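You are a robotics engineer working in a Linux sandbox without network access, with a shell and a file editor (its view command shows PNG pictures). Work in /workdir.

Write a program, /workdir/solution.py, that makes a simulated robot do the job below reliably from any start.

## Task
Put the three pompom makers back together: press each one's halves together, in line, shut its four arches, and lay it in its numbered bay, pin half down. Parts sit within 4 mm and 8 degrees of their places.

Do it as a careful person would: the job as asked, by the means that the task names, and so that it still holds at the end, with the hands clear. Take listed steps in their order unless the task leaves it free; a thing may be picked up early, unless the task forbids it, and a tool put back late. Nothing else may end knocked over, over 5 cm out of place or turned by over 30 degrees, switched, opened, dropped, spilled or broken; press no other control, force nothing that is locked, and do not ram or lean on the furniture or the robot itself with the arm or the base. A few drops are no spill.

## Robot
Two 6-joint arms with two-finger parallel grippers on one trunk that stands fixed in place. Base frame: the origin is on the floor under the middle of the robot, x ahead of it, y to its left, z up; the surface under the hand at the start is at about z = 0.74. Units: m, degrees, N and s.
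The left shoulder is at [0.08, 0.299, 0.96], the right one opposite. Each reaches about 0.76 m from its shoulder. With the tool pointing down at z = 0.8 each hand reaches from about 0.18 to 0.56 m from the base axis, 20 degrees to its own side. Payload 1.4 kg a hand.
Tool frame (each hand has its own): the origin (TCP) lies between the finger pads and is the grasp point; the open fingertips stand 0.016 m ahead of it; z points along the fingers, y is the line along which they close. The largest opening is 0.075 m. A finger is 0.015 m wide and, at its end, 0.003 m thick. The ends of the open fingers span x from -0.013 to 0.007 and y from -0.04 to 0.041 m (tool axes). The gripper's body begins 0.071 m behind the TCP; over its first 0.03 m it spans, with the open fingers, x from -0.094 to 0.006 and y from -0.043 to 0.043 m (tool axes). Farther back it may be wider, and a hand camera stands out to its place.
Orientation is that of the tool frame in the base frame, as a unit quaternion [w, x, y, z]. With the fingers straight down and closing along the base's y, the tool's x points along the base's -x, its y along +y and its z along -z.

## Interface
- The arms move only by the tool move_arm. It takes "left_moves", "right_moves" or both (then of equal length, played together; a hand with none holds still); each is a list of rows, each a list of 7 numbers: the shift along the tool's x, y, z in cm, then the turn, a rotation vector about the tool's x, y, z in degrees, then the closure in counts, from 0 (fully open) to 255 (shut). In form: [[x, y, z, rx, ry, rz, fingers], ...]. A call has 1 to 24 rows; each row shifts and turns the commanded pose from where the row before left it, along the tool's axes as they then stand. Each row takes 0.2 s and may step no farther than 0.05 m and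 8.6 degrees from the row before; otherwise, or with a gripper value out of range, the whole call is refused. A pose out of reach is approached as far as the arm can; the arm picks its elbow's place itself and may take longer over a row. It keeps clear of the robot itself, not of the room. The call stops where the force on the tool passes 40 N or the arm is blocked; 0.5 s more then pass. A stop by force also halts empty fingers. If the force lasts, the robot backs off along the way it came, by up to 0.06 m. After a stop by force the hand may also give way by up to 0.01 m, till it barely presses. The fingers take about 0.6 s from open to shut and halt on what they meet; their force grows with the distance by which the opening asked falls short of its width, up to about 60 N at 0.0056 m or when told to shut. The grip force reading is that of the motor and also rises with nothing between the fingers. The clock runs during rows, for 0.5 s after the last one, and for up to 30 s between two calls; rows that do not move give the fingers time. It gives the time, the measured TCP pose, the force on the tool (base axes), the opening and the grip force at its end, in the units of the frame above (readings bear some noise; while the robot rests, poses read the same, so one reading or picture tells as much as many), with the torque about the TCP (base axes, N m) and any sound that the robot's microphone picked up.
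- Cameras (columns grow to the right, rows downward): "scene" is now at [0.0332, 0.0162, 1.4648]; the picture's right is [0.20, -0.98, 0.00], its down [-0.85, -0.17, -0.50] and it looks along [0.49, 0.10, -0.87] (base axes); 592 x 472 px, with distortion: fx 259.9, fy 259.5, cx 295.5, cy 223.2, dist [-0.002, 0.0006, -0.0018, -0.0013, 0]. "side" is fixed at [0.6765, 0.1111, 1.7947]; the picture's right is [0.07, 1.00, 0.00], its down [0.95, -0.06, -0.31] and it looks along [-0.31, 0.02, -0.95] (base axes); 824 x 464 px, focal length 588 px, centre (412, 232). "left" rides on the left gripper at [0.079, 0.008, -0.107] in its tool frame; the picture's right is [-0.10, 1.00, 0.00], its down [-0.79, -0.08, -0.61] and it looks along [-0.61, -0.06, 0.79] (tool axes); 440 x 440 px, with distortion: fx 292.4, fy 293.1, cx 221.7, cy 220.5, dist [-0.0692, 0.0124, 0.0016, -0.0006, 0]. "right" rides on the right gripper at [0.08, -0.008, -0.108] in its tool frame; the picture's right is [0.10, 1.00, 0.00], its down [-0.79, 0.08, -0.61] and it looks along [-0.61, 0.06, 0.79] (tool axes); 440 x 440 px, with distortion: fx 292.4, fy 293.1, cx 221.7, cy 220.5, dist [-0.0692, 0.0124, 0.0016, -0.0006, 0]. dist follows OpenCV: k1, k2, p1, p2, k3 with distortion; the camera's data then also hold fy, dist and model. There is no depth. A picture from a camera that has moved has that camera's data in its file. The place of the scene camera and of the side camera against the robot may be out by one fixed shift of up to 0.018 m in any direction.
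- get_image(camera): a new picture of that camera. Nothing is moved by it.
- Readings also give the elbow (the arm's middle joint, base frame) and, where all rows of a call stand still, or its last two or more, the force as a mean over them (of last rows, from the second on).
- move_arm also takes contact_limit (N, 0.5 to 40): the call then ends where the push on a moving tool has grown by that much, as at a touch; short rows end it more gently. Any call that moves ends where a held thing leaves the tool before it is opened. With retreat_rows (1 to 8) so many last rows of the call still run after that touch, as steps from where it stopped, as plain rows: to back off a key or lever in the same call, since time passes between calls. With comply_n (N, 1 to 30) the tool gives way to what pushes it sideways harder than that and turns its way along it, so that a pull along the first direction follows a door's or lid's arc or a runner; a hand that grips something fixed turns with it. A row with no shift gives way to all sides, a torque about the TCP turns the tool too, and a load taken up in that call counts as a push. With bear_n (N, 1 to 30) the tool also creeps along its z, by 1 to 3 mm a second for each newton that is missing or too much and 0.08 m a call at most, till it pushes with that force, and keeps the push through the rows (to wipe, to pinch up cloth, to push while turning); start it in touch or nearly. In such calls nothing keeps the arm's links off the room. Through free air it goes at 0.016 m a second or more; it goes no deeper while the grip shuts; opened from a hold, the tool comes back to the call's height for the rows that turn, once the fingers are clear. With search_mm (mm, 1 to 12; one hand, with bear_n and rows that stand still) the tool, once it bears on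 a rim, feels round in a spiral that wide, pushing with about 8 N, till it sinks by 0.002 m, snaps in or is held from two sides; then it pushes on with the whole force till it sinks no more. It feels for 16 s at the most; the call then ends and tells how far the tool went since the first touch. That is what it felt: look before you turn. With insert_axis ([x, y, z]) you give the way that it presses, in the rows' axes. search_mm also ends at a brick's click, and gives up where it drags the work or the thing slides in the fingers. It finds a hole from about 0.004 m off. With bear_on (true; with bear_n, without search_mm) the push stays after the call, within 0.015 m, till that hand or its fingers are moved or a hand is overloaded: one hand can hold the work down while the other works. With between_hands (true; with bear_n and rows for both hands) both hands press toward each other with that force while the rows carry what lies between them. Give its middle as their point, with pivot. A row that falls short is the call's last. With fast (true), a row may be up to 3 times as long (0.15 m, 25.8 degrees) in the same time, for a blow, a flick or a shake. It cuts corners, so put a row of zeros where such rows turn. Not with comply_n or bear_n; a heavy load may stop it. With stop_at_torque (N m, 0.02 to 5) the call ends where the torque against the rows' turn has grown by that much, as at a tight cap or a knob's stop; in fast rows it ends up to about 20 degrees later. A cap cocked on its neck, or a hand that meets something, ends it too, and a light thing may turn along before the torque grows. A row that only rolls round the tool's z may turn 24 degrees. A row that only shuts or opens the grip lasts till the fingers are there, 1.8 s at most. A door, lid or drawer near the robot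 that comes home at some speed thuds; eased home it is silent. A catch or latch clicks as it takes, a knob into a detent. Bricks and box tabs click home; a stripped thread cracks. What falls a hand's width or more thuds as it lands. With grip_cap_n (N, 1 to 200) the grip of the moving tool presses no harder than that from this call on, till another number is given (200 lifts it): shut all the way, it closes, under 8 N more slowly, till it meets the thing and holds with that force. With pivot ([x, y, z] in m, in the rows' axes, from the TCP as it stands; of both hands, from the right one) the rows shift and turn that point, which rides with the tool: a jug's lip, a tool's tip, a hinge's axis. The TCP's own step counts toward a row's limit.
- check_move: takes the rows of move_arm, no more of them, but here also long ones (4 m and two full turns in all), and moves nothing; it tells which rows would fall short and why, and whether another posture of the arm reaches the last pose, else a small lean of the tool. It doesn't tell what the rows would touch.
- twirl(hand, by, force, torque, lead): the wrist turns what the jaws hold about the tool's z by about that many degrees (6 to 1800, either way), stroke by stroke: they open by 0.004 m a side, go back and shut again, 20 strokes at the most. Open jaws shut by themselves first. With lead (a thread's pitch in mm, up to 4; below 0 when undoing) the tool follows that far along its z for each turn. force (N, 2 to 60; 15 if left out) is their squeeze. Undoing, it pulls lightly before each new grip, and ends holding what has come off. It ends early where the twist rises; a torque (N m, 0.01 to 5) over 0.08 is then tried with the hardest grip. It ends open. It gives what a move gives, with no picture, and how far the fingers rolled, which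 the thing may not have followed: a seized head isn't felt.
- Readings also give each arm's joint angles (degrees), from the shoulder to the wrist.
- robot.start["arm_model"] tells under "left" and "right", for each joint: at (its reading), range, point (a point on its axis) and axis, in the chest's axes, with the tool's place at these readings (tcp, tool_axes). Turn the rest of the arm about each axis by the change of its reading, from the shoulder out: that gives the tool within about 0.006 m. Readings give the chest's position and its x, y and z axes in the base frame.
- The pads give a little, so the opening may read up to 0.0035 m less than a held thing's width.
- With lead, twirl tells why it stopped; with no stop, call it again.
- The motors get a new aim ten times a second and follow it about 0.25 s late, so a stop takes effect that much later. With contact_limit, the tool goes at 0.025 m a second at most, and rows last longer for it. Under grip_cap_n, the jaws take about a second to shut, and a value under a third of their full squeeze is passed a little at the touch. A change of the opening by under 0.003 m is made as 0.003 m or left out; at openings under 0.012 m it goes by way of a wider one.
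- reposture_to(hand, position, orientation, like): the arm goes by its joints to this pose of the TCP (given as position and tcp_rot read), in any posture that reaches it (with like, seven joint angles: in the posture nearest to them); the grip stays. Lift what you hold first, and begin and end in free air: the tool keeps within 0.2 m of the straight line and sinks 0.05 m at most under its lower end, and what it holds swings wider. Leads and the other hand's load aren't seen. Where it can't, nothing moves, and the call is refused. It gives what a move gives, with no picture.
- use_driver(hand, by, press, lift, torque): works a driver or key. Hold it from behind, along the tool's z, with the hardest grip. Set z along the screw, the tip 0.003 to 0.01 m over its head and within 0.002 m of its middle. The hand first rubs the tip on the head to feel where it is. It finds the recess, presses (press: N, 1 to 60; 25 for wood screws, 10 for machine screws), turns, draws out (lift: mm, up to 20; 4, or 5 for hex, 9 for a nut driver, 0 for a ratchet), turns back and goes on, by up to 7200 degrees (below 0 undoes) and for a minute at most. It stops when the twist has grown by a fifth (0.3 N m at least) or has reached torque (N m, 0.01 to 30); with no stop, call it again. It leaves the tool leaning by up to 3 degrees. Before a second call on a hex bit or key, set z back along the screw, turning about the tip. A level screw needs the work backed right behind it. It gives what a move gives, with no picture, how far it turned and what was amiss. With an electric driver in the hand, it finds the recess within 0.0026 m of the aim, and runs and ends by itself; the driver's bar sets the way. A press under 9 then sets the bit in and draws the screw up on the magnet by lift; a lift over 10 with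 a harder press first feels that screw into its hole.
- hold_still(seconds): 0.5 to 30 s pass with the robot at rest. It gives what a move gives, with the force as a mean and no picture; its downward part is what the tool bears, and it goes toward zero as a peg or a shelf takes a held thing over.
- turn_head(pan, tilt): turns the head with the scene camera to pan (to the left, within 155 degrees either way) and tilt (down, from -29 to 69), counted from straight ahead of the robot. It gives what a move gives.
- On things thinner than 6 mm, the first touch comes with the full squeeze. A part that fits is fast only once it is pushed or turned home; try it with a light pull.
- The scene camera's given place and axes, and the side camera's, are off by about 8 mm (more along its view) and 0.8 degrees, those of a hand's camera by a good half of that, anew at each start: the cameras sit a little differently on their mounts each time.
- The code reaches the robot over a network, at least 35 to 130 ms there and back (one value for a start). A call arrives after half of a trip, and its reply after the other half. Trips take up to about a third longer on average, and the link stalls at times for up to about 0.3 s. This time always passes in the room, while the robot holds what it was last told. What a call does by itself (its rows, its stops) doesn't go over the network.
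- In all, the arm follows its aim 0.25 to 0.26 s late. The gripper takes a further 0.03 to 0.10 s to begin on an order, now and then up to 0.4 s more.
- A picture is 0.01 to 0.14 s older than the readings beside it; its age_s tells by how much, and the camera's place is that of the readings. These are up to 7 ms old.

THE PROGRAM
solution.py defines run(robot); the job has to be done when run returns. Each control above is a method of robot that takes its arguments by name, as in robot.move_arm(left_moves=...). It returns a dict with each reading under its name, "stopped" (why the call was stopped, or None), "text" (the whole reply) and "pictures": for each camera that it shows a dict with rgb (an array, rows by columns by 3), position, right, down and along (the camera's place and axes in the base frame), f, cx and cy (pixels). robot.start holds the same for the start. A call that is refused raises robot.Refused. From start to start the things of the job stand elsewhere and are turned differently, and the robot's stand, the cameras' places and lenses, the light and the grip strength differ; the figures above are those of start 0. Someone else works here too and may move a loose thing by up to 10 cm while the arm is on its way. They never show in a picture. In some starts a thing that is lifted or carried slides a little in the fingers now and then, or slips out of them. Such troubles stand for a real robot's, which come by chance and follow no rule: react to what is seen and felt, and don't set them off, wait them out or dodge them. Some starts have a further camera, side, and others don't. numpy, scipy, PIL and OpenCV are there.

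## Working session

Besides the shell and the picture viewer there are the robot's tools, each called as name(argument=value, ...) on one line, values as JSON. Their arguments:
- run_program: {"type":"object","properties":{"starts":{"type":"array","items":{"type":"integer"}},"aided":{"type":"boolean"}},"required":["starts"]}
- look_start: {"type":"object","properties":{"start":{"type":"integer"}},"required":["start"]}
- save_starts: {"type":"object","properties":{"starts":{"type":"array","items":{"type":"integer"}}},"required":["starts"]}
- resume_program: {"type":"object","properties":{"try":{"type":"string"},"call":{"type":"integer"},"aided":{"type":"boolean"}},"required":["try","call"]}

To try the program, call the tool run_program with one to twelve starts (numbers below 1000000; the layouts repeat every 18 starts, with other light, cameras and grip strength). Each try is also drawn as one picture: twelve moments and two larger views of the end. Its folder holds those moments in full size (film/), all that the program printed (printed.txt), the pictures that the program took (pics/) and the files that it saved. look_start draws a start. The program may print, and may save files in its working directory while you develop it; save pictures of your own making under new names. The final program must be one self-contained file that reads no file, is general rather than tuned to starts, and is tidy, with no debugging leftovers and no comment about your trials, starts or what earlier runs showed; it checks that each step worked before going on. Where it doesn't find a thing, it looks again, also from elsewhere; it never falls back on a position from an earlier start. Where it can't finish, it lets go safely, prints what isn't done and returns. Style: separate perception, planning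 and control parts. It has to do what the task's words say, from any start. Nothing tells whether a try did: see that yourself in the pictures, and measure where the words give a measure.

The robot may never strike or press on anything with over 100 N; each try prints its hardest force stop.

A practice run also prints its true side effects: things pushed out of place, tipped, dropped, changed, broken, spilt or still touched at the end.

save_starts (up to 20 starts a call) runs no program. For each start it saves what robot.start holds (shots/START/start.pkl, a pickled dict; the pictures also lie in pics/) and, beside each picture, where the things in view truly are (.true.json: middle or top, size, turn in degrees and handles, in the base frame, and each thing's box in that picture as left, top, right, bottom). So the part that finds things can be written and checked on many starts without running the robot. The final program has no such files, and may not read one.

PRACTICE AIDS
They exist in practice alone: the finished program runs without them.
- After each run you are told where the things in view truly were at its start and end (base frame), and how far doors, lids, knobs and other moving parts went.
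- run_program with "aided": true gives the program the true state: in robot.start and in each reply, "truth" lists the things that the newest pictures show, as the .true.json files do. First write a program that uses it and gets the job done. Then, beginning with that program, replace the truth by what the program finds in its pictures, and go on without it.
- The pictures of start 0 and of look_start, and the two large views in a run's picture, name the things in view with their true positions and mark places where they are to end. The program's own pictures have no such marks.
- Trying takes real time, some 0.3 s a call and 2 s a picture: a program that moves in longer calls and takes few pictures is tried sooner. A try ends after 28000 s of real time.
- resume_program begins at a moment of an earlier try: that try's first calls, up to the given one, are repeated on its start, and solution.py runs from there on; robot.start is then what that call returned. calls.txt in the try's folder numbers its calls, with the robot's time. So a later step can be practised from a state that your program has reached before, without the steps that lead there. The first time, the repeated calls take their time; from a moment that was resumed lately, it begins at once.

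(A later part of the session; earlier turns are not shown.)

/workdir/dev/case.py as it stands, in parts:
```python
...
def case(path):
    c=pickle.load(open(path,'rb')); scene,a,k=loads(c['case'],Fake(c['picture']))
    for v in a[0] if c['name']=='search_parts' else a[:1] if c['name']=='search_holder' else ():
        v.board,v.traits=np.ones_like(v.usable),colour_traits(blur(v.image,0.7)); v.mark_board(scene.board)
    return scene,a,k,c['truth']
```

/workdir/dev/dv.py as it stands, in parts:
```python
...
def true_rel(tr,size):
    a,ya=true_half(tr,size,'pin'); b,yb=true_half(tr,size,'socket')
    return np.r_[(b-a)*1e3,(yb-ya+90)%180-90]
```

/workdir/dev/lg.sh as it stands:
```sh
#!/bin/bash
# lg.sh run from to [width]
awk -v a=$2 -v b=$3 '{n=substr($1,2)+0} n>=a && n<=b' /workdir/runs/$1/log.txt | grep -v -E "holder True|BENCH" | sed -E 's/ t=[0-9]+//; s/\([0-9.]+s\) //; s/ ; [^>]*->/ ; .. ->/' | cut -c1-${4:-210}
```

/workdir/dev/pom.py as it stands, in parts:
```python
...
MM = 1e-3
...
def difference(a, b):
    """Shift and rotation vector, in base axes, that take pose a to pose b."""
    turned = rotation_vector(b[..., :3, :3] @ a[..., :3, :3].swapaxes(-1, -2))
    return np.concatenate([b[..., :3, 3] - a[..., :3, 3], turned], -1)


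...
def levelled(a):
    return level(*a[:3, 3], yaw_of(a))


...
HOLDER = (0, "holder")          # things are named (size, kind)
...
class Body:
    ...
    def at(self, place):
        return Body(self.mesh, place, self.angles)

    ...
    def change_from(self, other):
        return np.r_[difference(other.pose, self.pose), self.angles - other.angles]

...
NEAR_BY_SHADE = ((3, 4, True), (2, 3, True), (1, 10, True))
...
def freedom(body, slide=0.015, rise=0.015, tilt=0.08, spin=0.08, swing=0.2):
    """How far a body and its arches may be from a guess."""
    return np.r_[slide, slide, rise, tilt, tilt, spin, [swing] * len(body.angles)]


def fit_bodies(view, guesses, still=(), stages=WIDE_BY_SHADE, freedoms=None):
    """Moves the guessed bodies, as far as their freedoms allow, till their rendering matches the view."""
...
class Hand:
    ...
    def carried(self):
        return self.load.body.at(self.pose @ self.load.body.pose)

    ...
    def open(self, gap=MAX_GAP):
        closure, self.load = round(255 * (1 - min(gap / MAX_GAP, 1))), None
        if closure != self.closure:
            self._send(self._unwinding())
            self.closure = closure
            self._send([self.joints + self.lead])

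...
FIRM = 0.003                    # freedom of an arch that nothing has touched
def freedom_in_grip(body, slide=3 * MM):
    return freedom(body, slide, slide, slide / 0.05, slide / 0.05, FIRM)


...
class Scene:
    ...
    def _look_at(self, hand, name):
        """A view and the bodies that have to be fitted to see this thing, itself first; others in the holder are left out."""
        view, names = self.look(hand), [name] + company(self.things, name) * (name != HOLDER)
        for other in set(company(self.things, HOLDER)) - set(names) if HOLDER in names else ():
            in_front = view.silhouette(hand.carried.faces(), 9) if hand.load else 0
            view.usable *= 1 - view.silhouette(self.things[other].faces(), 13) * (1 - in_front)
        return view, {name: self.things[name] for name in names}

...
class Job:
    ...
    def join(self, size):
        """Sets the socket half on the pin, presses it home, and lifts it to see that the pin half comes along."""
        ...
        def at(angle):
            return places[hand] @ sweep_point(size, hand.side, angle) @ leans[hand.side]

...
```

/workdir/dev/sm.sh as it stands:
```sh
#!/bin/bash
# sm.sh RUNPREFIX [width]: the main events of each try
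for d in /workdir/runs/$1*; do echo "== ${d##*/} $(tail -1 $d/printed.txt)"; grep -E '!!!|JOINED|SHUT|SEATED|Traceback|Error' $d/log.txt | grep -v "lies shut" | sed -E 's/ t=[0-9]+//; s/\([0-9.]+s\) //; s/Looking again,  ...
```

```bash
cd /workdir; dev/sm.sh 035; python dev/e12.py '035*'; dev/lg.sh 035_start171 235 410 170 | cut -c1-170 | head -90
```

```text
== 035_start107 cpu 226 s, 582 calls, 1217 s real, clock 1059, rss 375 MB
#221 SEATED 38 bay [2. 1. 1.] -1 tt0 [0, 0, 0, 0] [0. 0.33 1. 0. ]
#411 SEATED 48 bay [2. 2. 1.] -2 tt0 [0, 0, 0, 0] [0. 0. 1. 0.]
#560 SEATED 58 bay [1. 0. 1.] -1 tt0 [0, 0, 0, 0] [0. 0. 1. 1.]
== 035_start123 cpu 176 s, 513 calls, 1085 s real, clock 945, rss 373 MB
#170 SEATED 38 bay [3. 0.67 1. ] 1 tt0 [0, 0, 0, 0] [-0.33 0.33 1. 1. ]
#332 SEATED 48 bay [2. 2. 1.] -2 tt0 [0, 0, 0, 0] [0. 0. 1. 1.]
#491 SEATED 58 bay [1. 0.33 1. ] -1 tt0 [0, 0, 0, 0] [0. 0. 1. 0.]
== 035_start128 cpu 195 s, 565 calls, 1175 s real, clock 1017, rss 349 MB
#187 SEATED 38 bay [0. 0.67 1. ] -1 tt0 [0, 0, 0, 0] [0. 0. 1. 0.]
#355 SEATED 48 bay [1. 1.67 1. ] 0 tt0 [0, 0, 0, 0] [ 0. 0. 1. -1.]
#377 !!! the left hand was stopped: out of reach.
#544 SEATED 58 bay [1. 1. 1.] 0 tt0 [0, 0, 0, 0] [0. 0. 1. 0.]
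== 035_start171 cpu 253 s, 743 calls, 1382 s real, clock 1256, rss 377 MB
#199 SEATED 48 bay [0. 1. 1.] 0 tt0 [0, 0, 0, 0] [0. 0. 1. 0.]
#310 JOINED 38 FAILED [-2.33 -1. 15. 0. ]
#310 !!! the 38 mm socket half does not go home on the 38 mm pin half.
#405 JOINED 38 FAILED [-1.67 -1.67 13. 0. ]
#405 !!! the 38 mm socket half does not go home on the 38 mm pin half.
#567 SEATED 38 bay [-1. 0.67 1. ] -1 tt0 [0, 0, 0, 0] [0. 0.33 1. 1. ]
#722 SEATED 58 bay [-1. -1. 1.] 0 tt0 [0, 0, 0, 0] [0. 0. 1. 0.]
== 035_start172 cpu 178 s, 518 calls, 1111 s real, clock 968, rss 376 MB
#194 SEATED 38 bay [-1. 1. 1.] 0 tt0 [0, 0, 0, 0] [0. 0.33 1. 1. ]
#340 SEATED 48 bay [0. 1.33 1. ] -1 tt0 [0, 0, 0, 0] [ 0. -0.33 1. 1. ]
#496 SEATED 58 bay [-1. 0.67 1. ] 0 tt0 [0, 0, 0, 0] [0. 0.33 1. 0. ]
== 035_start175 cpu 180 s, 513 calls, 1131 s real, clock 978, rss 375 MB
#181 SEATED 38 bay [1. 2.33 1. ] -1 tt0 [0, 0, 0, 0] [ 0. -0.33 1. -1. ]
#339 SEATED 48 bay [2. 0.67 1. ] -1 tt0 [0, 0, 0, 0] [0. 0.33 1. 1. ]
#490 SEATED 58 bay [1. 1.67 1. ] -1 tt0 [0, 0, 0, 0] [0. 0. 1. 1.]
38 6 final true mean [0.67 1.06 1.  ] sd [1.49 0.59 0.  ] y values [(np.float64(0.7), 3), (np.float64(1.0), 2), (np.float64(2.3), 1)]
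    l 3 hover est-true [-0.27 -0.68  0.63] final-hover true [  0.33   0.   -17.33] [0.47 0.   0.94] check est-true [ 1.4  -0.81 -0.67] [0.85 0.16 0.54]
    r 3 hover est-true [-0.57 -0.58  1.13] final-hover true [  1.     1.22 -17.67] [0.82 0.78 1.25] check est-true [ 1.1 -0.4 -0.3] [0.64 0.3  0.29]
    bad []
48 6 final true mean [1.17 1.44 1.  ] sd [0.9 0.5 0. ] y values [(np.float64(0.7), 1), (np.float64(1.0), 1), (np.float64(1.3), 1), (np.float64(1.7), 1), (np.float64(2.0), 2)]
    r 6 hover est-true [ 0.47 -0.92  0.37] final-hover true [  1.67   0.89 -18.5 ] [0.47 0.31 0.96] check est-true [ 0.22 -0.88  0.25] [0.39 0.31 0.1 ]
    bad []
58 6 final true mean [0.33 0.44 1.  ] sd [0.94 0.83 0.  ] y values [(np.float64(-1.0), 1), (np.float64(0.0), 1), (np.float64(0.3), 1), (np.float64(0.7), 1), (np.float64(1.0), 1), (np.float64(1.7), 1)]
    r 6 hover est-true [ 0.08 -0.8   0.42] final-hover true [  0.33  -0.28 -20.33] [0.75 0.36 2.36] check est-true [ 0.75 -0.48 -0.28] [0.28 0.34 0.27]
    bad []
#237  locate l p38 0.94[1.1 1.2 0.2 | 0.0 -0.3 0.4] -> (355.7,-37.2,15.7 yaw 110.5 tilt 0.4) [168. 172.] lm1 chi 0.7/0.0 err [ 2.05 -3.23 -0.32] -1 tt0
#237 ROUTE s38 right cost 0.2 pitch 0 head -15 True (435.8,-417.0,-2.2 yaw 39.8 tilt 2.4) -> (355.7,-37.2,15.7 yaw 110.5 tilt 0.0)
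#241  locate r s38 0.85[-1.4 0.6 0.4 | 0.2 0.0 0.3] -> (434.0,-416.3,-1.2 yaw 40.1 tilt 2.1) [166. 171.] lm3 chi 2.0/0.3 err [-0.95 -4.3  -1.15] 0 tt0
#243  locate r s38 0.84[-0.6 -0.8 -0.1 | 1.0 0.5 -0.4] -> (433.3,-417.2,-0.8 yaw 39.7 tilt 1.0) [166. 171.] lm4 chi 1.2/0.5 err [-1.7  -5.17 -0.83] -0 tt0
#250  shut r gap 26.6
#252  load r s38 0.79[1.7 -0.6 0.7 | -1.2 -1.0 -0.0] gap 26.6 err [-2.07 -5.03  0.62] -0 tt0
#254  locate r p38 0.92[-3.7 0.2 -0.3 | -0.7 1.1 0.3] 0.83[-0.1 -0.1 -0.0 | -0.5 0.6 0.1] -> (352.7,-37.0,15.5 yaw 110.7 tilt 0.9) [168. 172.] lm2 chi 1.4/0.8 err [-0.92 
#256  over [[0.73, 0.8], [0.73, 0.8]] rel [3.2 2.2 14.0 | 0.0 0.1 -1.7] true [-0.33 -1.   14.    0.  ]
#261  over [[0.86, 0.82], [0.86, 0.82]] rel [-2.6 -2.2 13.6 | -0.4 1.0 0.4] true [-2.67 -2.   14.    0.  ]
#263  over [[0.84, 0.82], [0.83, 0.82]] rel [2.9 1.9 14.5 | -0.3 0.4 -1.4] true [-0.33 -1.   15.    0.  ]
#268  over [[0.87, 0.8], [0.87, 0.8]] rel [-4.3 -2.7 12.2 | -0.3 1.0 0.4] true [-4.33 -3.   12.    0.  ]
#273  over [[0.71, 0.8], [0.71, 0.8]] rel [3.1 2.5 13.2 | 0.0 0.3 -1.5] true [ 0.33  1.   14.    0.  ]
#278  over [[0.85, 0.81], [0.86, 0.81]] rel [-3.0 -2.4 13.1 | -0.4 0.9 0.5] true [-3. -2. 13.  0.]
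#283  over [[0.74, 0.8], [0.68, 0.8]] rel [1.8 2.2 13.1 | 0.1 0.2 -0.6] true [ 0.33  1.   14.    0.  ]
#288  over [[0.86, 0.82], [0.86, 0.82]] rel [1.9 1.9 12.8 | -0.0 0.7 -0.8] true [-2. -1. 13.  0.]
#293  over [[0.85, 0.81], [0.86, 0.82]] rel [-2.8 -0.9 13.0 | -0.0 0.9 0.4] true [-3. -1. 14.  0.]
#298  over [[0.81, 0.81], [0.8, 0.81]] rel [3.0 2.2 13.7 | 0.0 0.2 -1.4] true [-0.33  0.   14.    0.  ]
#301  over [[0.84, 0.82], [0.84, 0.82]] rel [-2.5 -3.0 13.0 | -0.6 0.6 0.3] true [-2.33 -3.   13.    0.  ]
#306  over [[0.84, 0.82], [0.84, 0.82]] rel [2.8 2.5 12.6 | 0.2 0.3 -1.3] true [-1.  0. 13.  0.]
#310  lowered FAILED (352.4,-38.1,29.3 yaw 110.8 tilt 0.8) (352.7,-37.0,15.5 yaw 110.7 tilt 0.9) [0.8, 1.0, 0.6] ''
#310 JOINED 38 FAILED [-2.33 -1.   15.    0.  ]
#310 !!! Looking again, because the 38 mm socket half does not go home on the 38 mm pin half.
#338 SURVEY 5 fits [0.95, 0.91, 0.88, 0.97, 0.9]
#338     H (529.8,-38.5,2.0 yaw -0.8 tilt 0.2) [] lm14 chi 1.2/0.7 err [-0.16 -5.48  1.97] -1 tt0
#338     p58 (481.6,199.8,17.0 yaw 115.7 tilt 0.8) [168. 171.] lm3 chi 1.1/0.2 err [ 0.59 -3.18  0.99] -0 tt0
#338     s58 (441.4,-305.6,-1.3 yaw 23.1 tilt 2.5) [170. 169.] lm3 chi 1.7/0.2 err [ 0.43 -4.58 -1.34] -1 tt0
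#338     m48 (536.0,-26.3,27.2 yaw -0.0 tilt 1.7) [ 0. -3.  0. -1.] -- err [-3.05 -4.3   3.22] -0 tt0
#338     p38 (356.6,-37.2,13.3 yaw 109.9 tilt 0.5) [168. 172.] lm3 chi 1.5/0.7 err [ 2.98 -3.19 -2.73] -1 tt0
#338     s38 (438.8,-417.1,-2.1 yaw 39.3 tilt 2.5) [166. 172.] lm1 chi 1.5/0.0 err [ 0.82 -4.4  -2.09] -1 tt0
#338 ROUTE s38 right cost 0.2 pitch 0 head -15 True (438.8,-417.1,-2.1 yaw 39.3 tilt 2.5) -> (356.6,-37.2,13.3 yaw 109.9 tilt 0.0)
#341  locate r s38 0.84[-2.3 0.2 1.0 | 0.1 0.2 0.4] -> (436.5,-416.8,-0.9 yaw 39.7 tilt 2.3) [166. 170.] lm2 chi 1.9/0.4 err [-1.52 -4.13 -0.89] -0 tt0
#343  locate r s38 0.83[-0.1 -1.3 0.1 | 1.0 0.2 -0.4] -> (436.3,-418.1,-0.7 yaw 39.2 tilt 1.4) [166. 171.] lm3 chi 1.4/0.7 err [-1.74 -5.43 -0.68] -1 tt0
#348  shut r gap 26.6
#350  load r s38 0.78[1.7 -2.2 0.6 | -1.6 -1.4 -0.3] gap 26.6 err [-1.6  -5.32  1.  ] -1 tt1
#352  locate r p38 0.91[-3.6 -0.4 2.4 | 0.1 0.3 0.5] 0.84[-0.2 -0.1 -0.0 | -0.6 1.0 0.1] -> (353.4,-37.5,15.7 yaw 110.5 tilt 0.6) [168. 172.] lm4 chi 0.8/0.5 err [-0.31 -
#354  over [[0.82, 0.82], [0.84, 0.82]] rel [2.4 1.7 17.1 | 0.3 -0.2 -0.8] true [-0.33 -1.   18.    0.  ]
#359  over [[0.85, 0.8], [0.85, 0.8]] rel [-3.2 -1.3 13.0 | 0.6 0.3 0.1] true [-3.33 -2.   14.    0.  ]
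#364  over [[0.85, 0.81], [0.86, 0.82]] rel [2.5 2.8 12.9 | 0.7 -0.3 -1.7] true [-1.  0. 14.  0.]
#366  over [[0.85, 0.82], [0.84, 0.81]] rel [-3.1 -2.9 12.4 | 0.1 0.2 -0.0] true [-3.33 -3.   12.    0.  ]
#370  over [[0.78, 0.8], [0.78, 0.8]] rel [3.2 2.7 13.1 | 0.7 -0.3 -1.4] true [ 0.    0.33 13.    0.  ]
#375  over [[0.86, 0.82], [0.87, 0.82]] rel [1.8 1.0 13.7 | 0.4 0.4 -1.1] true [-2.33 -2.   14.    0.  ]
#380  over [[0.88, 0.81], [0.88, 0.81]] rel [-4.3 -4.2 12.6 | -0.1 0.5 -0.1] true [-4.33 -4.   13.    0.  ]
#385  over [[0.84, 0.81], [0.84, 0.81]] rel [2.6 3.0 12.9 | 0.9 -0.1 -1.7] true [-1.33  1.   13.    0.  ]
#389  over [[0.86, 0.81], [0.86, 0.81]] rel [-3.5 -3.2 12.8 | 0.1 0.3 -0.1] true [-3.67 -3.   13.    0.  ]
#394  over [[0.83, 0.81], [0.84, 0.81]] rel [2.9 2.6 12.5 | 0.8 -0.1 -1.6] true [-0.67  0.   13.    0.  ]
#396  over [[0.86, 0.8], [0.86, 0.8]] rel [-3.4 -2.5 13.0 | 0.3 0.5 -0.1] true [-3.67 -3.   13.    0.  ]
#401  over [[0.8, 0.8], [0.79, 0.8]] rel [2.1 2.4 12.8 | 0.6 -0.4 -1.0] true [ 0.67  1.   13.    0.  ]
#405  lowered FAILED (353.9,-38.3,28.4 yaw 110.3 tilt 0.2) (353.4,-37.5,15.7 yaw 110.5 tilt 0.6) [1.6, 1.5, -0.4] ''
#405 JOINED 38 FAILED [-1.67 -1.67 13.    0.  ]
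#405 !!! Looking again, because the 38 mm socket half does not go home on the 38 mm pin half.
```

```bash
cd /workdir; ls runs/035_start171 | grep -E "o26|c26|o25|c25" ; python - <<'E'
import cv2,numpy as np
d='/workdir/runs/035_start171/'
ims=[cv2.imread(d+f'o{n}.jpg') for n in (254,263,268)]
print([i.shape for i in ims])
cv2.imwrite('/workdir/tmp/v.jpg',np.hstack([cv2.resize(i,(660,660)) for i in ims]))
E
cat dev/case.py; cat src/2_fit.py
```

```text
c252_see_load.pkl
c254_locate.pkl
c256_see_over.pkl
c261_see_over.pkl
c263_see_over.pkl
c268_see_over.pkl
o252.jpg
o254.jpg
o256.jpg
o261.jpg
o263.jpg
o268.jpg
[(880, 880, 3), (880, 880, 3), (880, 880, 3)]
import sys; sys.path.insert(0,'/workdir/dev')
from dv import *
import glob
class Fake:
    def __init__(s,pic): s.pic=pic
    def get_image(s,camera): return s.pic
def case(path):
    c=pickle.load(open(path,'rb')); scene,a,k=loads(c['case'],Fake(c['picture']))
    for v in a[0] if c['name']=='search_parts' else a[:1] if c['name']=='search_holder' else ():
        v.board,v.traits=np.ones_like(v.usable),colour_traits(blur(v.image,0.7)); v.mark_board(scene.board)
    return scene,a,k,c['truth']

# =============================================================================================
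# Perception: fitting shapes to a picture
# =============================================================================================

OPPONENT = np.float32([[0.33, 0.33, 0.33], [1, 0, -1], [-0.5, 1, -0.5]])

# Schedules of a fit, stage by stage: pixel size, iterations, and whether light and shade count beside colour.
NEAR_BY_COLOUR = ((3, 6, False), (2, 4, False), (1, 10, True))
WIDE_BY_COLOUR = ((6, 6, False),) + NEAR_BY_COLOUR
FAR_BY_COLOUR = ((10, 6, False),) + WIDE_BY_COLOUR
NEAR_BY_SHADE = ((3, 4, True), (2, 3, True), (1, 10, True))
WIDE_BY_SHADE = ((6, 6, True), (3, 6, True), (2, 4, True), (1, 10, True))


def blur(image, sigma):
    return cv2.GaussianBlur(image, (0, 0), sigma)


def colour_traits(rgb):
    """Greenness, blueness and lightness; a change of light shifts them alike for all colours."""
    log = np.log(rgb + 8)
    return np.stack([log[..., 1] - log[..., 0], log[..., 2] - log[..., 1], log.mean(-1)], -1)


def redness_of(traits):
    return -traits[..., 0] - traits[..., 1]


def filled_in(image, known, reach):
    """The image as carried over from its known pixels to all others."""
    known = known[..., None]
    return ((blur(image * known, reach) + 0.003 * blur(image * known, 10) + 1e-6 * image.mean((0, 1)))
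            / (blur(known, reach) + 0.003 * blur(known, 10) + 1e-6)[..., None])


def camera_pose(picture):
    u, _, v = np.linalg.svd(np.array([picture["right"], picture["down"], picture["along"]], float).T)
    return pose(picture["position"], u @ v)


class View:
    """An undistorted picture with its camera and the pixels that are of use."""

    def __init__(self, picture, camera):
        self.camera = camera
        self.focal = np.array([picture["f"], picture.get("fy", picture["f"])])
        self.centre = np.array([picture["cx"], picture["cy"]])
        lens = np.array([[self.focal[0], 0, self.centre[0]], [0, self.focal[1], self.centre[1]], [0, 0, 1]])
        self.size = np.array(picture["rgb"].shape[1::-1])
        maps = cv2.initUndistortRectifyMap(lens, np.array(picture.get("dist", [0] * 5), float), None, lens,
                                           tuple(self.size), cv2.CV_32FC1)
        self.image = cv2.remap(np.float32(picture["rgb"]), *maps, cv2.INTER_CUBIC, None, cv2.BORDER_REPLICATE).clip(0, 255)
        self.usable = cv2.remap(np.ones(self.image.shape[:2], np.float32), *maps, cv2.INTER_NEAREST)
        self.fingers, self.clear_of_fingers = [], np.ones_like(self.usable)
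        self.board, self.traits = np.ones_like(self.usable), colour_traits(blur(self.image, 0.7))

    def project(self, points):
        local = apply(inverse(self.camera), points)
        depth = np.maximum(local[..., 2:], 1e-3)
        return local[..., :2] / depth * self.focal + self.centre, depth[..., 0]

    def hide(self, corners, mask=None):
        """Leaves out whatever lies behind the convex solid with these corners."""
        steps = np.linspace(0, 1, 6)[:, None, None, None]
        pixels, depth = self.project((corners[:, None] * steps + corners * (1 - steps)).reshape(-1, 3))
        if (depth > 0.015).sum() > 2:
            cv2.fillConvexPoly(self.usable if mask is None else mask, cv2.convexHull(np.int32(pixels[depth > 0.015])), 0)

    def mark_board(self, board):
        """Finds the pixels behind which the board lies, and takes all colours against the bare board nearby."""
        pixels = np.dstack(np.meshgrid(*map(np.arange, self.size)))
        rays = np.dstack([(pixels - self.centre) / self.focal, np.ones(pixels.shape[:2])]) @ self.camera[:3, :3].T
        ground = self.camera[:3, 3] + rays * (BOARD_TOP - self.camera[2, 3]) / np.minimum(rays[..., 2:], -1e-3)
        inner = on_board(board, ground, 0.03) & (self.usable * self.clear_of_fingers > 0)
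        if inner.sum() < 1000:
            return
        self.traits -= np.median(self.traits[inner], 0)
        redness = redness_of(self.traits)
        brown = np.uint8(on_board(board, ground, -0.03) & (redness > -0.16) & (cv2.dilate(redness, np.ones((7, 7))) < 0.2))
        _, patches = cv2.connectedComponents(cv2.morphologyEx(brown, cv2.MORPH_OPEN, np.ones((3, 3))))
        brown = np.isin(patches, patches[inner]) & (patches > 0)
        if brown.any():
            self.board = cv2.fillConvexPoly(np.zeros_like(self.usable), cv2.convexHull(cv2.findNonZero(np.uint8(brown))), 1)
            bare = np.float32(brown & (np.abs(self.traits) < (0.1, 0.08, 0.7)).all(2))
            self.traits -= blur(self.traits * bare[..., None], 20) / (blur(bare, 20) + 0.02)[..., None]

    def silhouette(self, faces, thickness=1):
        pixels, depth = self.project(faces)
        corners = np.int32(pixels[depth.min(1) > 0.02] * 8)
        return cv2.polylines(np.zeros_like(self.usable), list(corners), True, 1, thickness, shift=3)


def rasterise(pixels, depth, width, height):
    """Index of the nearest triangle (-1 for none) and its inverse depth at each pixel."""
    def spans(first, count):
        return np.arange(count.sum()) - np.repeat(np.cumsum(count) - count - first, count)

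    def safe(divisor):
        return np.where(np.abs(divisor) < 1e-9, 1e-9, divisor)

    def whole(values, limit):
        return np.clip(np.ceil(values), 0, limit).astype(int)

    top = whole(pixels[..., 1].min(1), height)
    rows = whole(pixels[..., 1].max(1), height) - top
    face, y = np.repeat(np.arange(len(pixels)), rows), spans(top, rows)
    a = pixels[face]
    b = np.roll(a, 1, 1)
    along = (y[:, None] - a[..., 1]) / safe(b[..., 1] - a[..., 1])
    crossing, x = (along >= 0) & (along <= 1), a[..., 0] + along * (b[..., 0] - a[..., 0])
    left = whole(np.where(crossing, x, 1e9).min(1), width)
    count = np.maximum(whole(np.where(crossing, x, -1e9).max(1), width) - left, 0)
    corners = np.dstack([pixels, 1 / depth])
    normal = np.cross(corners[:, 1] - corners[:, 0], corners[:, 2] - corners[:, 0])
    slope = -normal[:, :2] / safe(normal[:, 2:])
    offset = corners[:, 0, 2] - (slope * pixels[:, 0]).sum(1)
    x = spans(left, count)
    nearness = np.repeat(offset[face] + slope[face, 1] * y, count) + np.repeat(slope[face, 0], count) * x
    keys = (np.clip(nearness, 0, 1e3) * 1e5).astype(np.int64) << 16 | np.repeat(face + 1, count)
    buffer = np.zeros(width * height, np.int64)
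    np.maximum.at(buffer, np.repeat(y * width, count) + x, keys)
    buffer = buffer.reshape(height, width)
    return (buffer & 65535) - 1, (buffer >> 16) * 1e-5


class Patch:
    """The part of a view around some bodies, at a given pixel size."""

    def __init__(self, view, bodies, scale, shade):
        pixels, depth = view.project(np.concatenate([body.faces()[:, 0] for body in bodies]))
        pixels, margin = pixels[depth > 0.02], 10 + 4 * scale
        if not len(pixels):
            raise Setback("the thing is behind the camera")
        self.view, self.scale = view, scale
        self.corner = np.clip(pixels.min(0) - margin, 0, view.size).astype(int)
        self.width, self.height = (np.clip(pixels.max(0) + margin, 0, view.size).astype(int) - self.corner) // scale
        if min(self.width, self.height) < 4:
            raise Setback("the thing is out of view")
        window = np.s_[self.corner[1]:self.corner[1] + self.height * scale, self.corner[0]:self.corner[0] + self.width * scale]
        image = view.image[window]
        self.image = blur(self.shrink(image if shade else 100 * (image + 8) / (image + 8).mean(2, keepdims=True)), 0.55 if scale == 1 else 0.9)
        self.usable = self.shrink(view.usable[window])
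        self.softness = 0.8 if scale == 1 else 1.0
        board = blur(self.shrink(view.board[window]), self.softness)
        self.grounds = [ground for ground in (board, 1 - board) if ground.max() > 0.01]

    def shrink(self, image):
        return cv2.resize(image, (self.width, self.height), interpolation=cv2.INTER_AREA)


class Rendering:
    """Bodies drawn into a patch at twice its resolution, in the colours that the patch shows there."""

    def __init__(self, patch, bodies):
        self.patch, self.bodies = patch, bodies
        self._draw()
        self._paint()

    def _draw(self):
        patch, view = self.patch, self.patch.view
        faces = np.concatenate([body.faces() for body in self.bodies])
        normals = np.cross(faces[:, 1] - faces[:, 0], faces[:, 2] - faces[:, 0])
        pixels, depth = view.project(faces)
        facing = np.flatnonzero(((normals * (faces[:, 0] - view.camera[:3, 3])).sum(1) < -1e-14) & (depth.min(1) > 0.02))
        samples = (pixels[facing] - patch.corner + 0.5) * 2 / patch.scale - 0.5
        ids, self.nearness = rasterise(samples, depth[facing], 2 * patch.width, 2 * patch.height)
        shown = np.bincount(ids.ravel() + 1, minlength=len(facing) + 1)[1:] > 0
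        if shown.sum() < 10:
            raise Setback("the thing is out of view")
        self.ids = np.r_[0, np.cumsum(shown)][ids + 1]
        shown = facing[shown]
        self.centres = faces[shown].mean(1)
        self.normals = normals[shown] / np.linalg.norm(normals[shown], axis=1)[:, None]
        self.owner = np.repeat(np.arange(len(self.bodies)), [len(body.mesh.faces) for body in self.bodies])[shown]
        self.material = np.concatenate([body.mesh.material for body in self.bodies])[shown]
        self.link = np.concatenate([body.mesh.link for body in self.bodies])[shown]

    def _paint(self):
        """Faces of one material that lie near each other and face the same way share their colour."""
        patch, fine = self.patch, self.patch.scale == 1
        cover = blur(patch.shrink(np.float32(self.ids > 0)), patch.softness)
        bare = (cover < 0.04) * patch.usable
        self.background = sum(ground[..., None] * filled_in(patch.image, bare * (ground > 0.95), 2.0 if fine else 5.0)
                              for ground in patch.grounds)
        rows, columns = np.nonzero(self.ids)
        face, pixel = self.ids[rows, columns] - 1, rows // 2 * patch.width + columns // 2
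        gather = sparse.csr_matrix((patch.usable.ravel()[pixel] + np.float32(1e-4), (face, pixel)),
                                   shape=(len(self.centres), patch.width * patch.height))
        traits = np.float32(np.c_[self.normals / (0.3 if fine else 0.8), (self.centres - self.centres.mean(0)) / (0.015 if fine else 0.06)])
        kinds = self.material + 16 * self.owner
        share = []
        for kind in np.unique(kinds):
            own = np.flatnonzero(kinds == kind)
            norm = (traits[own] ** 2).sum(1) / 2
            likeness = np.exp(traits[own] @ traits[own].T - norm[:, None] - norm) + 1e-4
            share.append((own, likeness / (likeness @ np.asarray(gather[own].sum(1)))))
        self.colours, residual = np.zeros((len(self.centres) + 1, 3), np.float32), patch.image
        for _ in range(3):
            sums = gather @ residual.reshape(-1, 3)
            for own, weights in share:
                self.colours[own + 1] = (self.colours[own + 1] + weights @ sums[own]).clip(0, 255)
            self.image = blur(patch.shrink(self.colours[self.ids]), patch.softness) + (1 - cover)[..., None] * self.background
            residual = patch.image - self.image

    def zone(self, chosen):
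        """How far each usable pixel is covered by the chosen faces."""
        return self.patch.shrink(np.float32(np.r_[False, chosen][self.ids])) * self.patch.usable

    def telling(self):
        """The usable pixels, less the labels' digits, which are not drawn."""
        return self.patch.usable * (blur(self.zone(self.material == DIGITS), 1.3) < 0.1)

    def sensitivity(self, count):
        """Change of each pixel's opponent colours with each freedom of the first bodies."""
        patch, view = self.patch, self.patch.view
        rates = []
        for index, body in enumerate(self.bodies[:count]):
            rates.append(body.motion(self.centres, self.link) * (self.owner == index)[:, None, None])
        rates = np.concatenate(rates, 1) @ view.camera[:3, :3]
        local = apply(inverse(view.camera), self.centres)[:, None]
        flow = np.float32((rates[..., :2] - rates[..., 2:] * local[..., :2] / local[..., 2:]) / local[..., 2:] * view.focal / patch.scale)
        total = 0
        for axis, (down, right) in enumerate(((0, 1), (1, 0))):
            y, x = np.nonzero(self.ids[:2 * patch.height - down, :2 * patch.width - right] != self.ids[down:, right:])
            a, b, behind = self.ids[y, x], self.ids[y + down, x + right], self.background[y // 2, x // 2]
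            step = np.where(a[:, None] > 0, self.colours[a], behind) - np.where(b[:, None] > 0, self.colours[b], behind)
            front = np.where(self.nearness[y, x] > self.nearness[y + down, x + right], a, b) - 1
            change = flow[front, :, axis, None] * (step @ OPPONENT.T)[:, None] / 4
            pixel = np.r_[y // 2 * patch.width + x // 2, (y + down) // 2 * patch.width + (x + right) // 2]
            spread = sparse.csr_matrix((np.ones(len(pixel), np.float32), (pixel, np.tile(np.arange(len(a)), 2))),
                                       shape=(patch.width * patch.height, len(a)))
            total = total + spread @ change.reshape(len(a), flow.shape[1] * 3)
        total = blur(total.reshape(patch.height, patch.width, -1), patch.softness)
        return total.reshape(patch.width * patch.height, -1, 3), flow

    def agreement(self, owner):
        """Share of the picture's fine structure around a body that the rendering explains."""
        near = (blur(self.zone(self.owner == owner), 1.5) > 0.08) & (blur(self.telling(), 1.5) > 0.9)
        seen, drawn = (((image - blur(image, 2.5)) @ OPPONENT.T)[near] for image in (blur(self.patch.image, 0.7), blur(self.image, 0.7)))
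        return float((seen * drawn).sum() / np.sqrt((seen ** 2).sum() * (drawn ** 2).sum() + 1e-9)) * self.presence(owner)

    def presence(self, owner):
        """0 for a part that has merely taken on the colours of the ground around it, 1 for one that stands out."""
        own = self.zone(self.owner == owner) > 0.5
        if not len(self.bodies[owner].angles) or not own.any():
            return float(own.any())
        contrast = (colour_traits(self.patch.image[own]) - colour_traits(self.background[own])) * (1, 1, 0.5)
        return float(ramp(np.median(np.linalg.norm(contrast, axis=1)), 0.03, 0.1))


@dataclass
class Fit:
    body: Body
    covariance: np.ndarray
    agreement: float


def freedom(body, slide=0.015, rise=0.015, tilt=0.08, spin=0.08, swing=0.2):
    """How far a body and its arches may be from a guess."""
    return np.r_[slide, slide, rise, tilt, tilt, spin, [swing] * len(body.angles)]


def fit_bodies(view, guesses, still=(), stages=WIDE_BY_SHADE, freedoms=None):
    """Moves the guessed bodies, as far as their freedoms allow, till their rendering matches the view."""
    freedoms = freedoms or [freedom(body) for body in guesses]
    stiffness, ends = np.concatenate(freedoms) ** -2.0, np.cumsum([len(f) for f in freedoms])
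    bodies = list(guesses)
    for scale, iterations, shade in stages:
        patch = Patch(view, bodies, scale, shade)
        for _ in range(iterations):
            drawn = Rendering(patch, bodies + list(still) + view.fingers)
            slopes, flow = drawn.sensitivity(len(bodies))
            residual = (patch.image - drawn.image) @ OPPONENT.T
            if scale == 1:
                residual -= 0.8 * blur(residual, 4)
            active = np.flatnonzero(blur(drawn.zone(drawn.owner < len(bodies)), 1.3) * (drawn.telling() if scale == 1 else patch.usable) > 0.02)
            if len(active) < 20:
                raise Setback("the thing is hidden")
            gain = 1 / (blur(np.maximum(patch.image, drawn.image).mean(2), 2).ravel()[active] + 40)
            misfit = ((residual.reshape(-1, 3)[active] * gain[:, None]) ** 2).sum(1)
            noise = np.percentile(misfit, 75) + 1e-6
            weight = gain * np.sqrt(patch.usable.ravel()[active] / (1 + misfit / (noise * (6 if scale == 1 else 20))) / (10 * noise))
            rows = np.float64(slopes[active] * weight[:, None, None]).transpose(1, 0, 2).reshape(len(stiffness), -1)
            strayed = np.concatenate([body.change_from(guess) for body, guess in zip(bodies, guesses)])
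            covariance = np.linalg.inv(rows @ rows.T + np.diag(stiffness))
            step = 1.4 * covariance @ (rows @ (residual.reshape(-1, 3)[active] * weight[:, None]).ravel() - stiffness * strayed)
            bodies = [body.changed(change) for body, change in zip(bodies, np.split(step, ends))]
            moved = np.linalg.norm(np.einsum("fpa,p->fa", flow, step), axis=1)[drawn.owner < len(bodies)]
            if np.sqrt(np.mean(moved ** 2)) < (0.03 if scale == 1 else 0.06):
                break
    return [Fit(body, covariance[end - len(free):end, end - len(free):end], drawn.agreement(index))
            for index, (body, free, end) in enumerate(zip(bodies, freedoms, ends))]


def best_fits(view, guesses, freedoms, schedules, still=(), enough=0.75):
    """Tries one schedule of pixel sizes after another till the first body fits well."""
    tried = []
    for stages in schedules:
        tried.append(fit_bodies(view, guesses, still, stages, freedoms))
        if tried[-1][0].agreement > enough or any(np.abs(tried[-1][0].body.change_from(fits[0].body)).max() < 3e-3 for fits in tried[:-1]):
            break
    return max(tried, key=lambda fits: fits[0].agreement)
```

View /workdir/tmp/v.jpg

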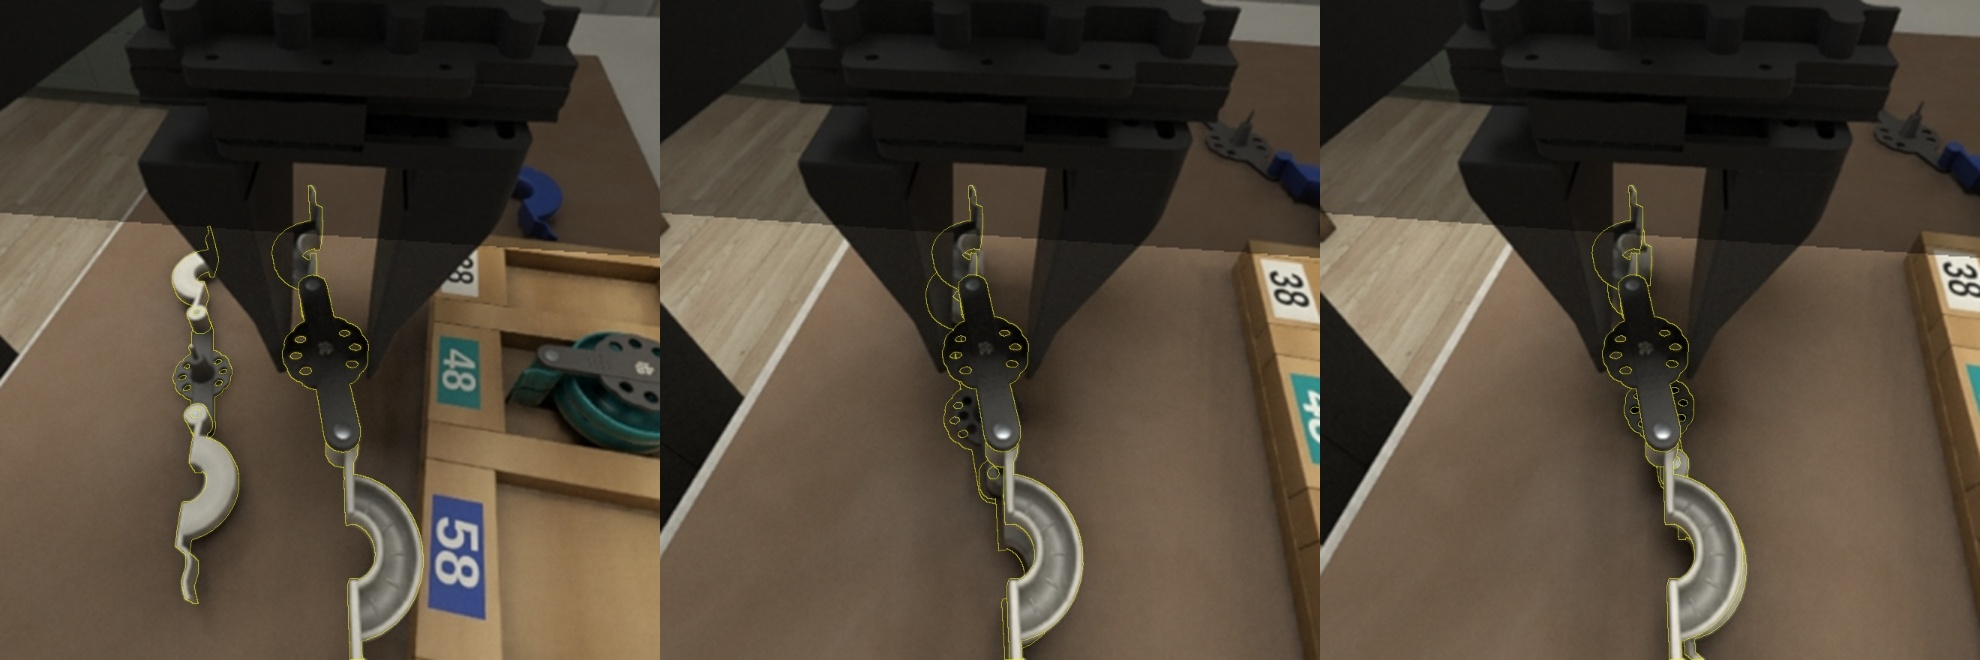

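```bash
cd /workdir; grep -n -A12 "def true_rel" dev/dv.py; ls runs/03[2-5]*/c*_see_over.pkl | wc -l; cat > dev/t17.py <<'E'
"""see_over: schedules compared."""
import sys; sys.path.insert(0,'/workdir/dev')
from case import *
FINE=((1,12,True),); MID=((2,3,True),(1,10,True))
k,m=int(sys.argv[1]),int(sys.argv[2]); out=[]
for path in sorted(glob.glob('/workdir/runs/03[45]*/c*_see_over.pkl'))[k::m]:
    scene,(hand,base),_,tr=case(path)
    if base==HOLDER: continue
    try: t=np.array(true_rel(tr,base[0]))
    except Exception: continue
    (view,_),lower=scene._look_at(hand,base),scene.things[base].at(levelled(scene.things[base].pose))
    row=dict(path=path[14:-13],truth=t,prior=difference(lower.pose,hand.carried.pose))
    for nm,st,sl in (('near',NEAR_BY_SHADE,3),('fine',FINE,3),('mid',MID,3),('near1',NEAR_BY_SHADE,1)):
        fr=[freedom(lower,sl*MM,0.4*MM,0.005,0.015,FIRM),freedom_in_grip(hand.carried,0.3*MM)]
        b,h=fit_bodies(view,[lower,hand.carried],(),st,fr)
        row[nm]=(b.agreement,h.agreement,difference(levelled(b.body.pose),h.body.pose),b.body.change_from(lower),np.sqrt(np.diag(b.covariance))[:2])
    out.append(row)
pickle.dump(out,open(f'/workdir/tmp/t17_{k}.pkl','wb'))
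E
export OMP_NUM_THREADS=1; time (python dev/t17.py 0 2 & python dev/t17.py 1 2; wait)
```

```text
61:def true_rel(tr,size):
62-    a,ya=true_half(tr,size,'pin'); b,yb=true_half(tr,size,'socket')
63-    return np.r_[(b-a)*1e3,(yb-ya+90)%180-90]
248
real	4m9.794s
user	8m4.830s
sys	0m7.433s
```

```bash
cd /workdir; cat > dev/e17.py <<'E'
import pickle,numpy as np
np.set_printoptions(precision=1,suppress=True,linewidth=200)
R=sorted(sum((pickle.load(open(f'/workdir/tmp/t17_{k}.pkl','rb')) for k in (0,1)),[]),key=lambda r:r['path'])
names=[n for n in R[0] if n not in('path','truth','prior')]
E={n:np.array([r[n][2][:2]*1e3-r['truth'][:2] for r in R]) for n in names}
E['prior']=np.array([r['prior'][:2]*1e3-r['truth'][:2] for r in R])
for a,b in (('near','fine'),('near','mid'),('mid','fine'),('near','near1')):
    E[a+'+'+b]=np.array([max(r[a],r[b],key=lambda e:e[0])[2][:2]*1e3-r['truth'][:2] for r in R])
for n,e in E.items():
    d=np.linalg.norm(e,axis=1); print(n,len(d),'median %.2f'%np.median(d),'>1.5:',(d>1.5).sum(),'>2.5:',(d>2.5).sum())
for i,r in enumerate(R):
    if max(np.linalg.norm(E[n][i]) for n in names)>1.8:
        print(r['path'][4:],'prior',E['prior'][i],' '.join(f"{n} {r[n][0]:.2f}{E[n][i]}" for n in names))
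E
python dev/e17.py
```

```text
near 152 median 0.62 >1.5: 30 >2.5: 19
fine 152 median 0.51 >1.5: 1 >2.5: 0
mid 152 median 0.48 >1.5: 9 >2.5: 7
near1 152 median 0.52 >1.5: 13 >2.5: 7
prior 152 median 1.74 >1.5: 95 >2.5: 19
near+fine 152 median 0.50 >1.5: 2 >2.5: 1
near+mid 152 median 0.49 >1.5: 10 >2.5: 8
mid+fine 152 median 0.47 >1.5: 1 >2.5: 0
near+near1 152 median 0.52 >1.5: 13 >2.5: 7
start164/c407 prior [ 1.7 -1.2] near 0.85[ 0.9 -1.7] fine 0.86[ 0.7 -0.3] mid 0.86[ 0.6 -0.2] near1 0.86[ 0.6 -0.3]
start166/c232 prior [0.5 0.2] near 0.86[2.2 0.5] fine 0.89[ 0.5 -0.1] mid 0.89[ 0.5 -0. ] near1 0.89[0.5 0. ]
start166/c236 prior [0.2 0.1] near 0.79[2.8 1.7] fine 0.89[ 0.5 -0.1] mid 0.89[ 0.6 -0.1] near1 0.88[ 0.6 -0. ]
start166/c405 prior [ 0.3 -1. ] near 0.78[0.4 1.9] fine 0.81[-0. -0.] mid 0.85[ 0.1 -0. ] near1 0.85[0.1 0.3]
start166/c408 prior [ 1.  -1.4] near 0.78[0.7 2.2] fine 0.85[0.4 0.1] mid 0.86[0.3 0.1] near1 0.84[0.3 0.2]
start166/c413 prior [ 0.6 -1.4] near 0.78[0.2 2.5] fine 0.88[-0.2  0.3] mid 0.88[-0.1  0.3] near1 0.86[-0.   0.2]
start166/c416 prior [ 0.9 -1.3] near 0.78[1.2 2.5] fine 0.88[ 0.3 -0.3] mid 0.88[ 0.3 -0.3] near1 0.88[ 0.3 -0.3]
start166/c421 prior [ 0.8 -0.7] near 0.79[0.9 1.7] fine 0.84[0.2 0. ] mid 0.84[ 0.3 -0. ] near1 0.84[0.5 0.2]
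start169/c063 prior [ 1.4 -2. ] near 0.81[ 2.8 -0.3] fine 0.88[ 0.7 -0.2] mid 0.88[ 1.  -0.3] near1 0.87[ 1.2 -0.4]
start169/c073 prior [ 0.8 -2.8] near 0.89[ 1.8 -1.3] fine 0.92[ 0.1 -0.4] mid 0.92[-0.   0.1] near1 0.91[ 0.9 -0.7]
start171/c256 prior [1.6 1.7] near 0.73[3.6 3.2] fine 0.88[0.8 1.5] mid 0.88[0.8 1.5] near1 0.88[0.9 1.6]
start171/c263 prior [1.3 1.2] near 0.84[3.2 2.9] fine 0.92[-0.1  0.9] mid 0.85[1.2 2.8] near1 0.83[1.9 2.1]
start171/c273 prior [1.4 0.4] near 0.71[2.8 1.5] fine 0.87[0.2 0.2] mid 0.87[0.2 0.3] near1 0.86[0.3 0.3]
start171/c283 prior [1.4 1.3] near 0.74[1.5 1.2] fine 0.86[0.2 0.5] mid 0.86[0.2 0.5] near1 0.86[0.2 0.6]
start171/c288 prior [1.3 0.9] near 0.86[3.9 2.9] fine 0.89[0.1 0.9] mid 0.90[-0.  1.] near1 0.83[3.  2.4]
start171/c298 prior [2.4 0.2] near 0.81[3.3 2.2] fine 0.89[0.1 0.4] mid 0.80[2.5 1.7] near1 0.81[2.  1.3]
start171/c306 prior [2.3 0.4] near 0.84[3.8 2.5] fine 0.90[0.2 0.9] mid 0.83[3.3 2.2] near1 0.83[2.8 1.9]
start171/c354 prior [0.8 1.9] near 0.82[2.7 2.7] fine 0.92[-0.1  1.1] mid 0.92[-0.3  1.6] near1 0.88[-0.1  2. ]
start171/c364 prior [2.1 0.3] near 0.85[3.5 2.8] fine 0.91[0.4 0.3] mid 0.85[2.7 2.3] near1 0.84[3.  1.6]
start171/c370 prior [1.9 0.5] near 0.78[3.2 2.3] fine 0.88[0.3 0.6] mid 0.80[1.4 2.2] near1 0.79[1.6 1.6]
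start171/c375 prior [1.4 0.7] near 0.86[4.1 3. ] fine 0.86[0.1 0.3] mid 0.86[0.1 0.3] near1 0.84[3.3 2.1]
start171/c385 prior [1.9 0.3] near 0.84[3.9 2. ] fine 0.90[0.2 0.2] mid 0.84[2.1 1.4] near1 0.81[3.  1.3]
start171/c394 prior [1.2 1.6] near 0.83[3.5 2.6] fine 0.89[0.3 0.7] mid 0.85[1.2 2.5] near1 0.83[2.  1.6]
start171/c401 prior [1.7 0.3] near 0.80[1.4 1.4] fine 0.88[0.4 0.5] mid 0.88[0.4 0.6] near1 0.89[0.4 0.6]
start171/c629 prior [ 0.3 -0.3] near 0.70[0.3 2.6] fine 0.82[0.  0.7] mid 0.80[-0.   1.2] near1 0.73[0.2 1.6]
start171/c634 prior [ 0.9 -0.5] near 0.65[0.7 2. ] fine 0.81[0.  0.6] mid 0.81[0.  0.6] near1 0.75[0.1 0.5]
start171/c639 prior [ 0.8 -0. ] near 0.70[0.5 2.8] fine 0.82[0.2 0.9] mid 0.81[0.2 1.3] near1 0.73[0.4 1.8]
start171/c643 prior [ 0.9 -1. ] near 0.73[0.6 2.6] fine 0.84[0.3 0.5] mid 0.84[0.2 0.7] near1 0.77[0.6 1.3]
```

```bash
cd /workdir; sed -e 's/if base==HOLDER: continue/if base!=HOLDER: continue/' -e 's/    try: t=np.array(true_rel(tr,base\[0\]))/    size=hand.load.name[0]\n    try: h=tr["maker holder"]; t=(true_half(tr,size,"pin")[0]-bay_pose(level(*h["centre"][:2],BOARD_TOP,(h["yaw"]+90)*DEG),size)[:3,3])*1e3/' -e 's/difference(lower.pose,hand.carried.pose)/difference(bay_pose(lower.pose,size),hand.carried.pose)/' -e 's/difference(levelled(b.body.pose),h.body.pose)/difference(bay_pose(levelled(b.body.pose),size),h.body.pose)/' dev/t17.py > dev/t18.py; export OMP_NUM_THREADS=1; time (python dev/t18.py 0 2 & python dev/t18.py 1 2; wait); python dev/e17.py | head -40
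```

```text
near 96 median 0.95 >1.5: 12 >2.5: 0
fine 96 median 0.90 >1.5: 17 >2.5: 3
mid 96 median 0.96 >1.5: 12 >2.5: 0
near1 96 median 0.95 >1.5: 12 >2.5: 0
prior 96 median 1.50 >1.5: 48 >2.5: 14
near+fine 96 median 0.95 >1.5: 13 >2.5: 0
near+mid 96 median 0.96 >1.5: 12 >2.5: 0
mid+fine 96 median 0.95 >1.5: 13 >2.5: 0
near+near1 96 median 0.95 >1.5: 12 >2.5: 0
start166/c336 prior [-2.6 -0.9] near 0.86[-0.2  0.5] fine 0.47[-2.5  1.5] mid 0.86[-0.2  0.5] near1 0.86[-0.2  0.5]
start166/c341 prior [-2.7 -1.4] near 0.87[-0.3  0.2] fine 0.48[-2.3  1. ] mid 0.87[-0.3  0.2] near1 0.87[-0.3  0.1]
start168/c153 prior [-1.4  2.1] near 0.77[-0.1 -0.6] fine 0.51[0.7 1.7] mid 0.77[-0.1 -0.6] near1 0.77[-0.1 -0.6]
start107/c183 prior [-3.3  2.5] near 0.76[-1.  -0.6] fine 0.55[-2.4  0.4] mid 0.74[-1.4 -0.6] near1 0.75[-1.2 -0.6]
start107/c193 prior [-3.1  1.8] near 0.75[-1.7 -0.9] fine 0.56[-2.1 -0. ] mid 0.75[-1.7 -0.9] near1 0.75[-1.8 -0.8]
start107/c196 prior [-2.8  1.8] near 0.77[-1.7 -0.8] fine 0.56[-2.1  0.2] mid 0.77[-1.7 -0.8] near1 0.77[-1.7 -0.8]
start107/c201 prior [-2.8  1.4] near 0.76[-2.1 -1. ] fine 0.58[-2.7 -0. ] mid 0.76[-2.1 -1. ] near1 0.76[-2.2 -1. ]
start107/c204 prior [-2.3 -0.2] near 0.72[-2.2 -1.1] fine 0.70[-2.3 -0.8] mid 0.72[-2.2 -1.1] near1 0.71[-2.2 -1. ]
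start107/c209 prior [-2.9 -0.3] near 0.77[-2.1 -1. ] fine 0.75[-2.5 -0.9] mid 0.77[-2.1 -1. ] near1 0.76[-2.2 -1. ]
start107/c212 prior [-2.3 -0.8] near 0.77[-1.7 -1. ] fine 0.75[-2.1 -1. ] mid 0.77[-1.7 -1. ] near1 0.77[-1.8 -1. ]
start107/c215 prior [-2.1 -0.2] near 0.77[-1.9 -0.9] fine 0.77[-1.9 -0.7] mid 0.77[-1.9 -0.9] near1 0.77[-1.9 -0.8]
start128/c533 prior [-0.9  1.9] near 0.85[-0.7 -0.4] fine 0.77[-1.2  1.5] mid 0.85[-0.7 -0.4] near1 0.85[-0.7 -0.4]
real	4m52.897s
user	9m7.064s
sys	0m12.561s
```

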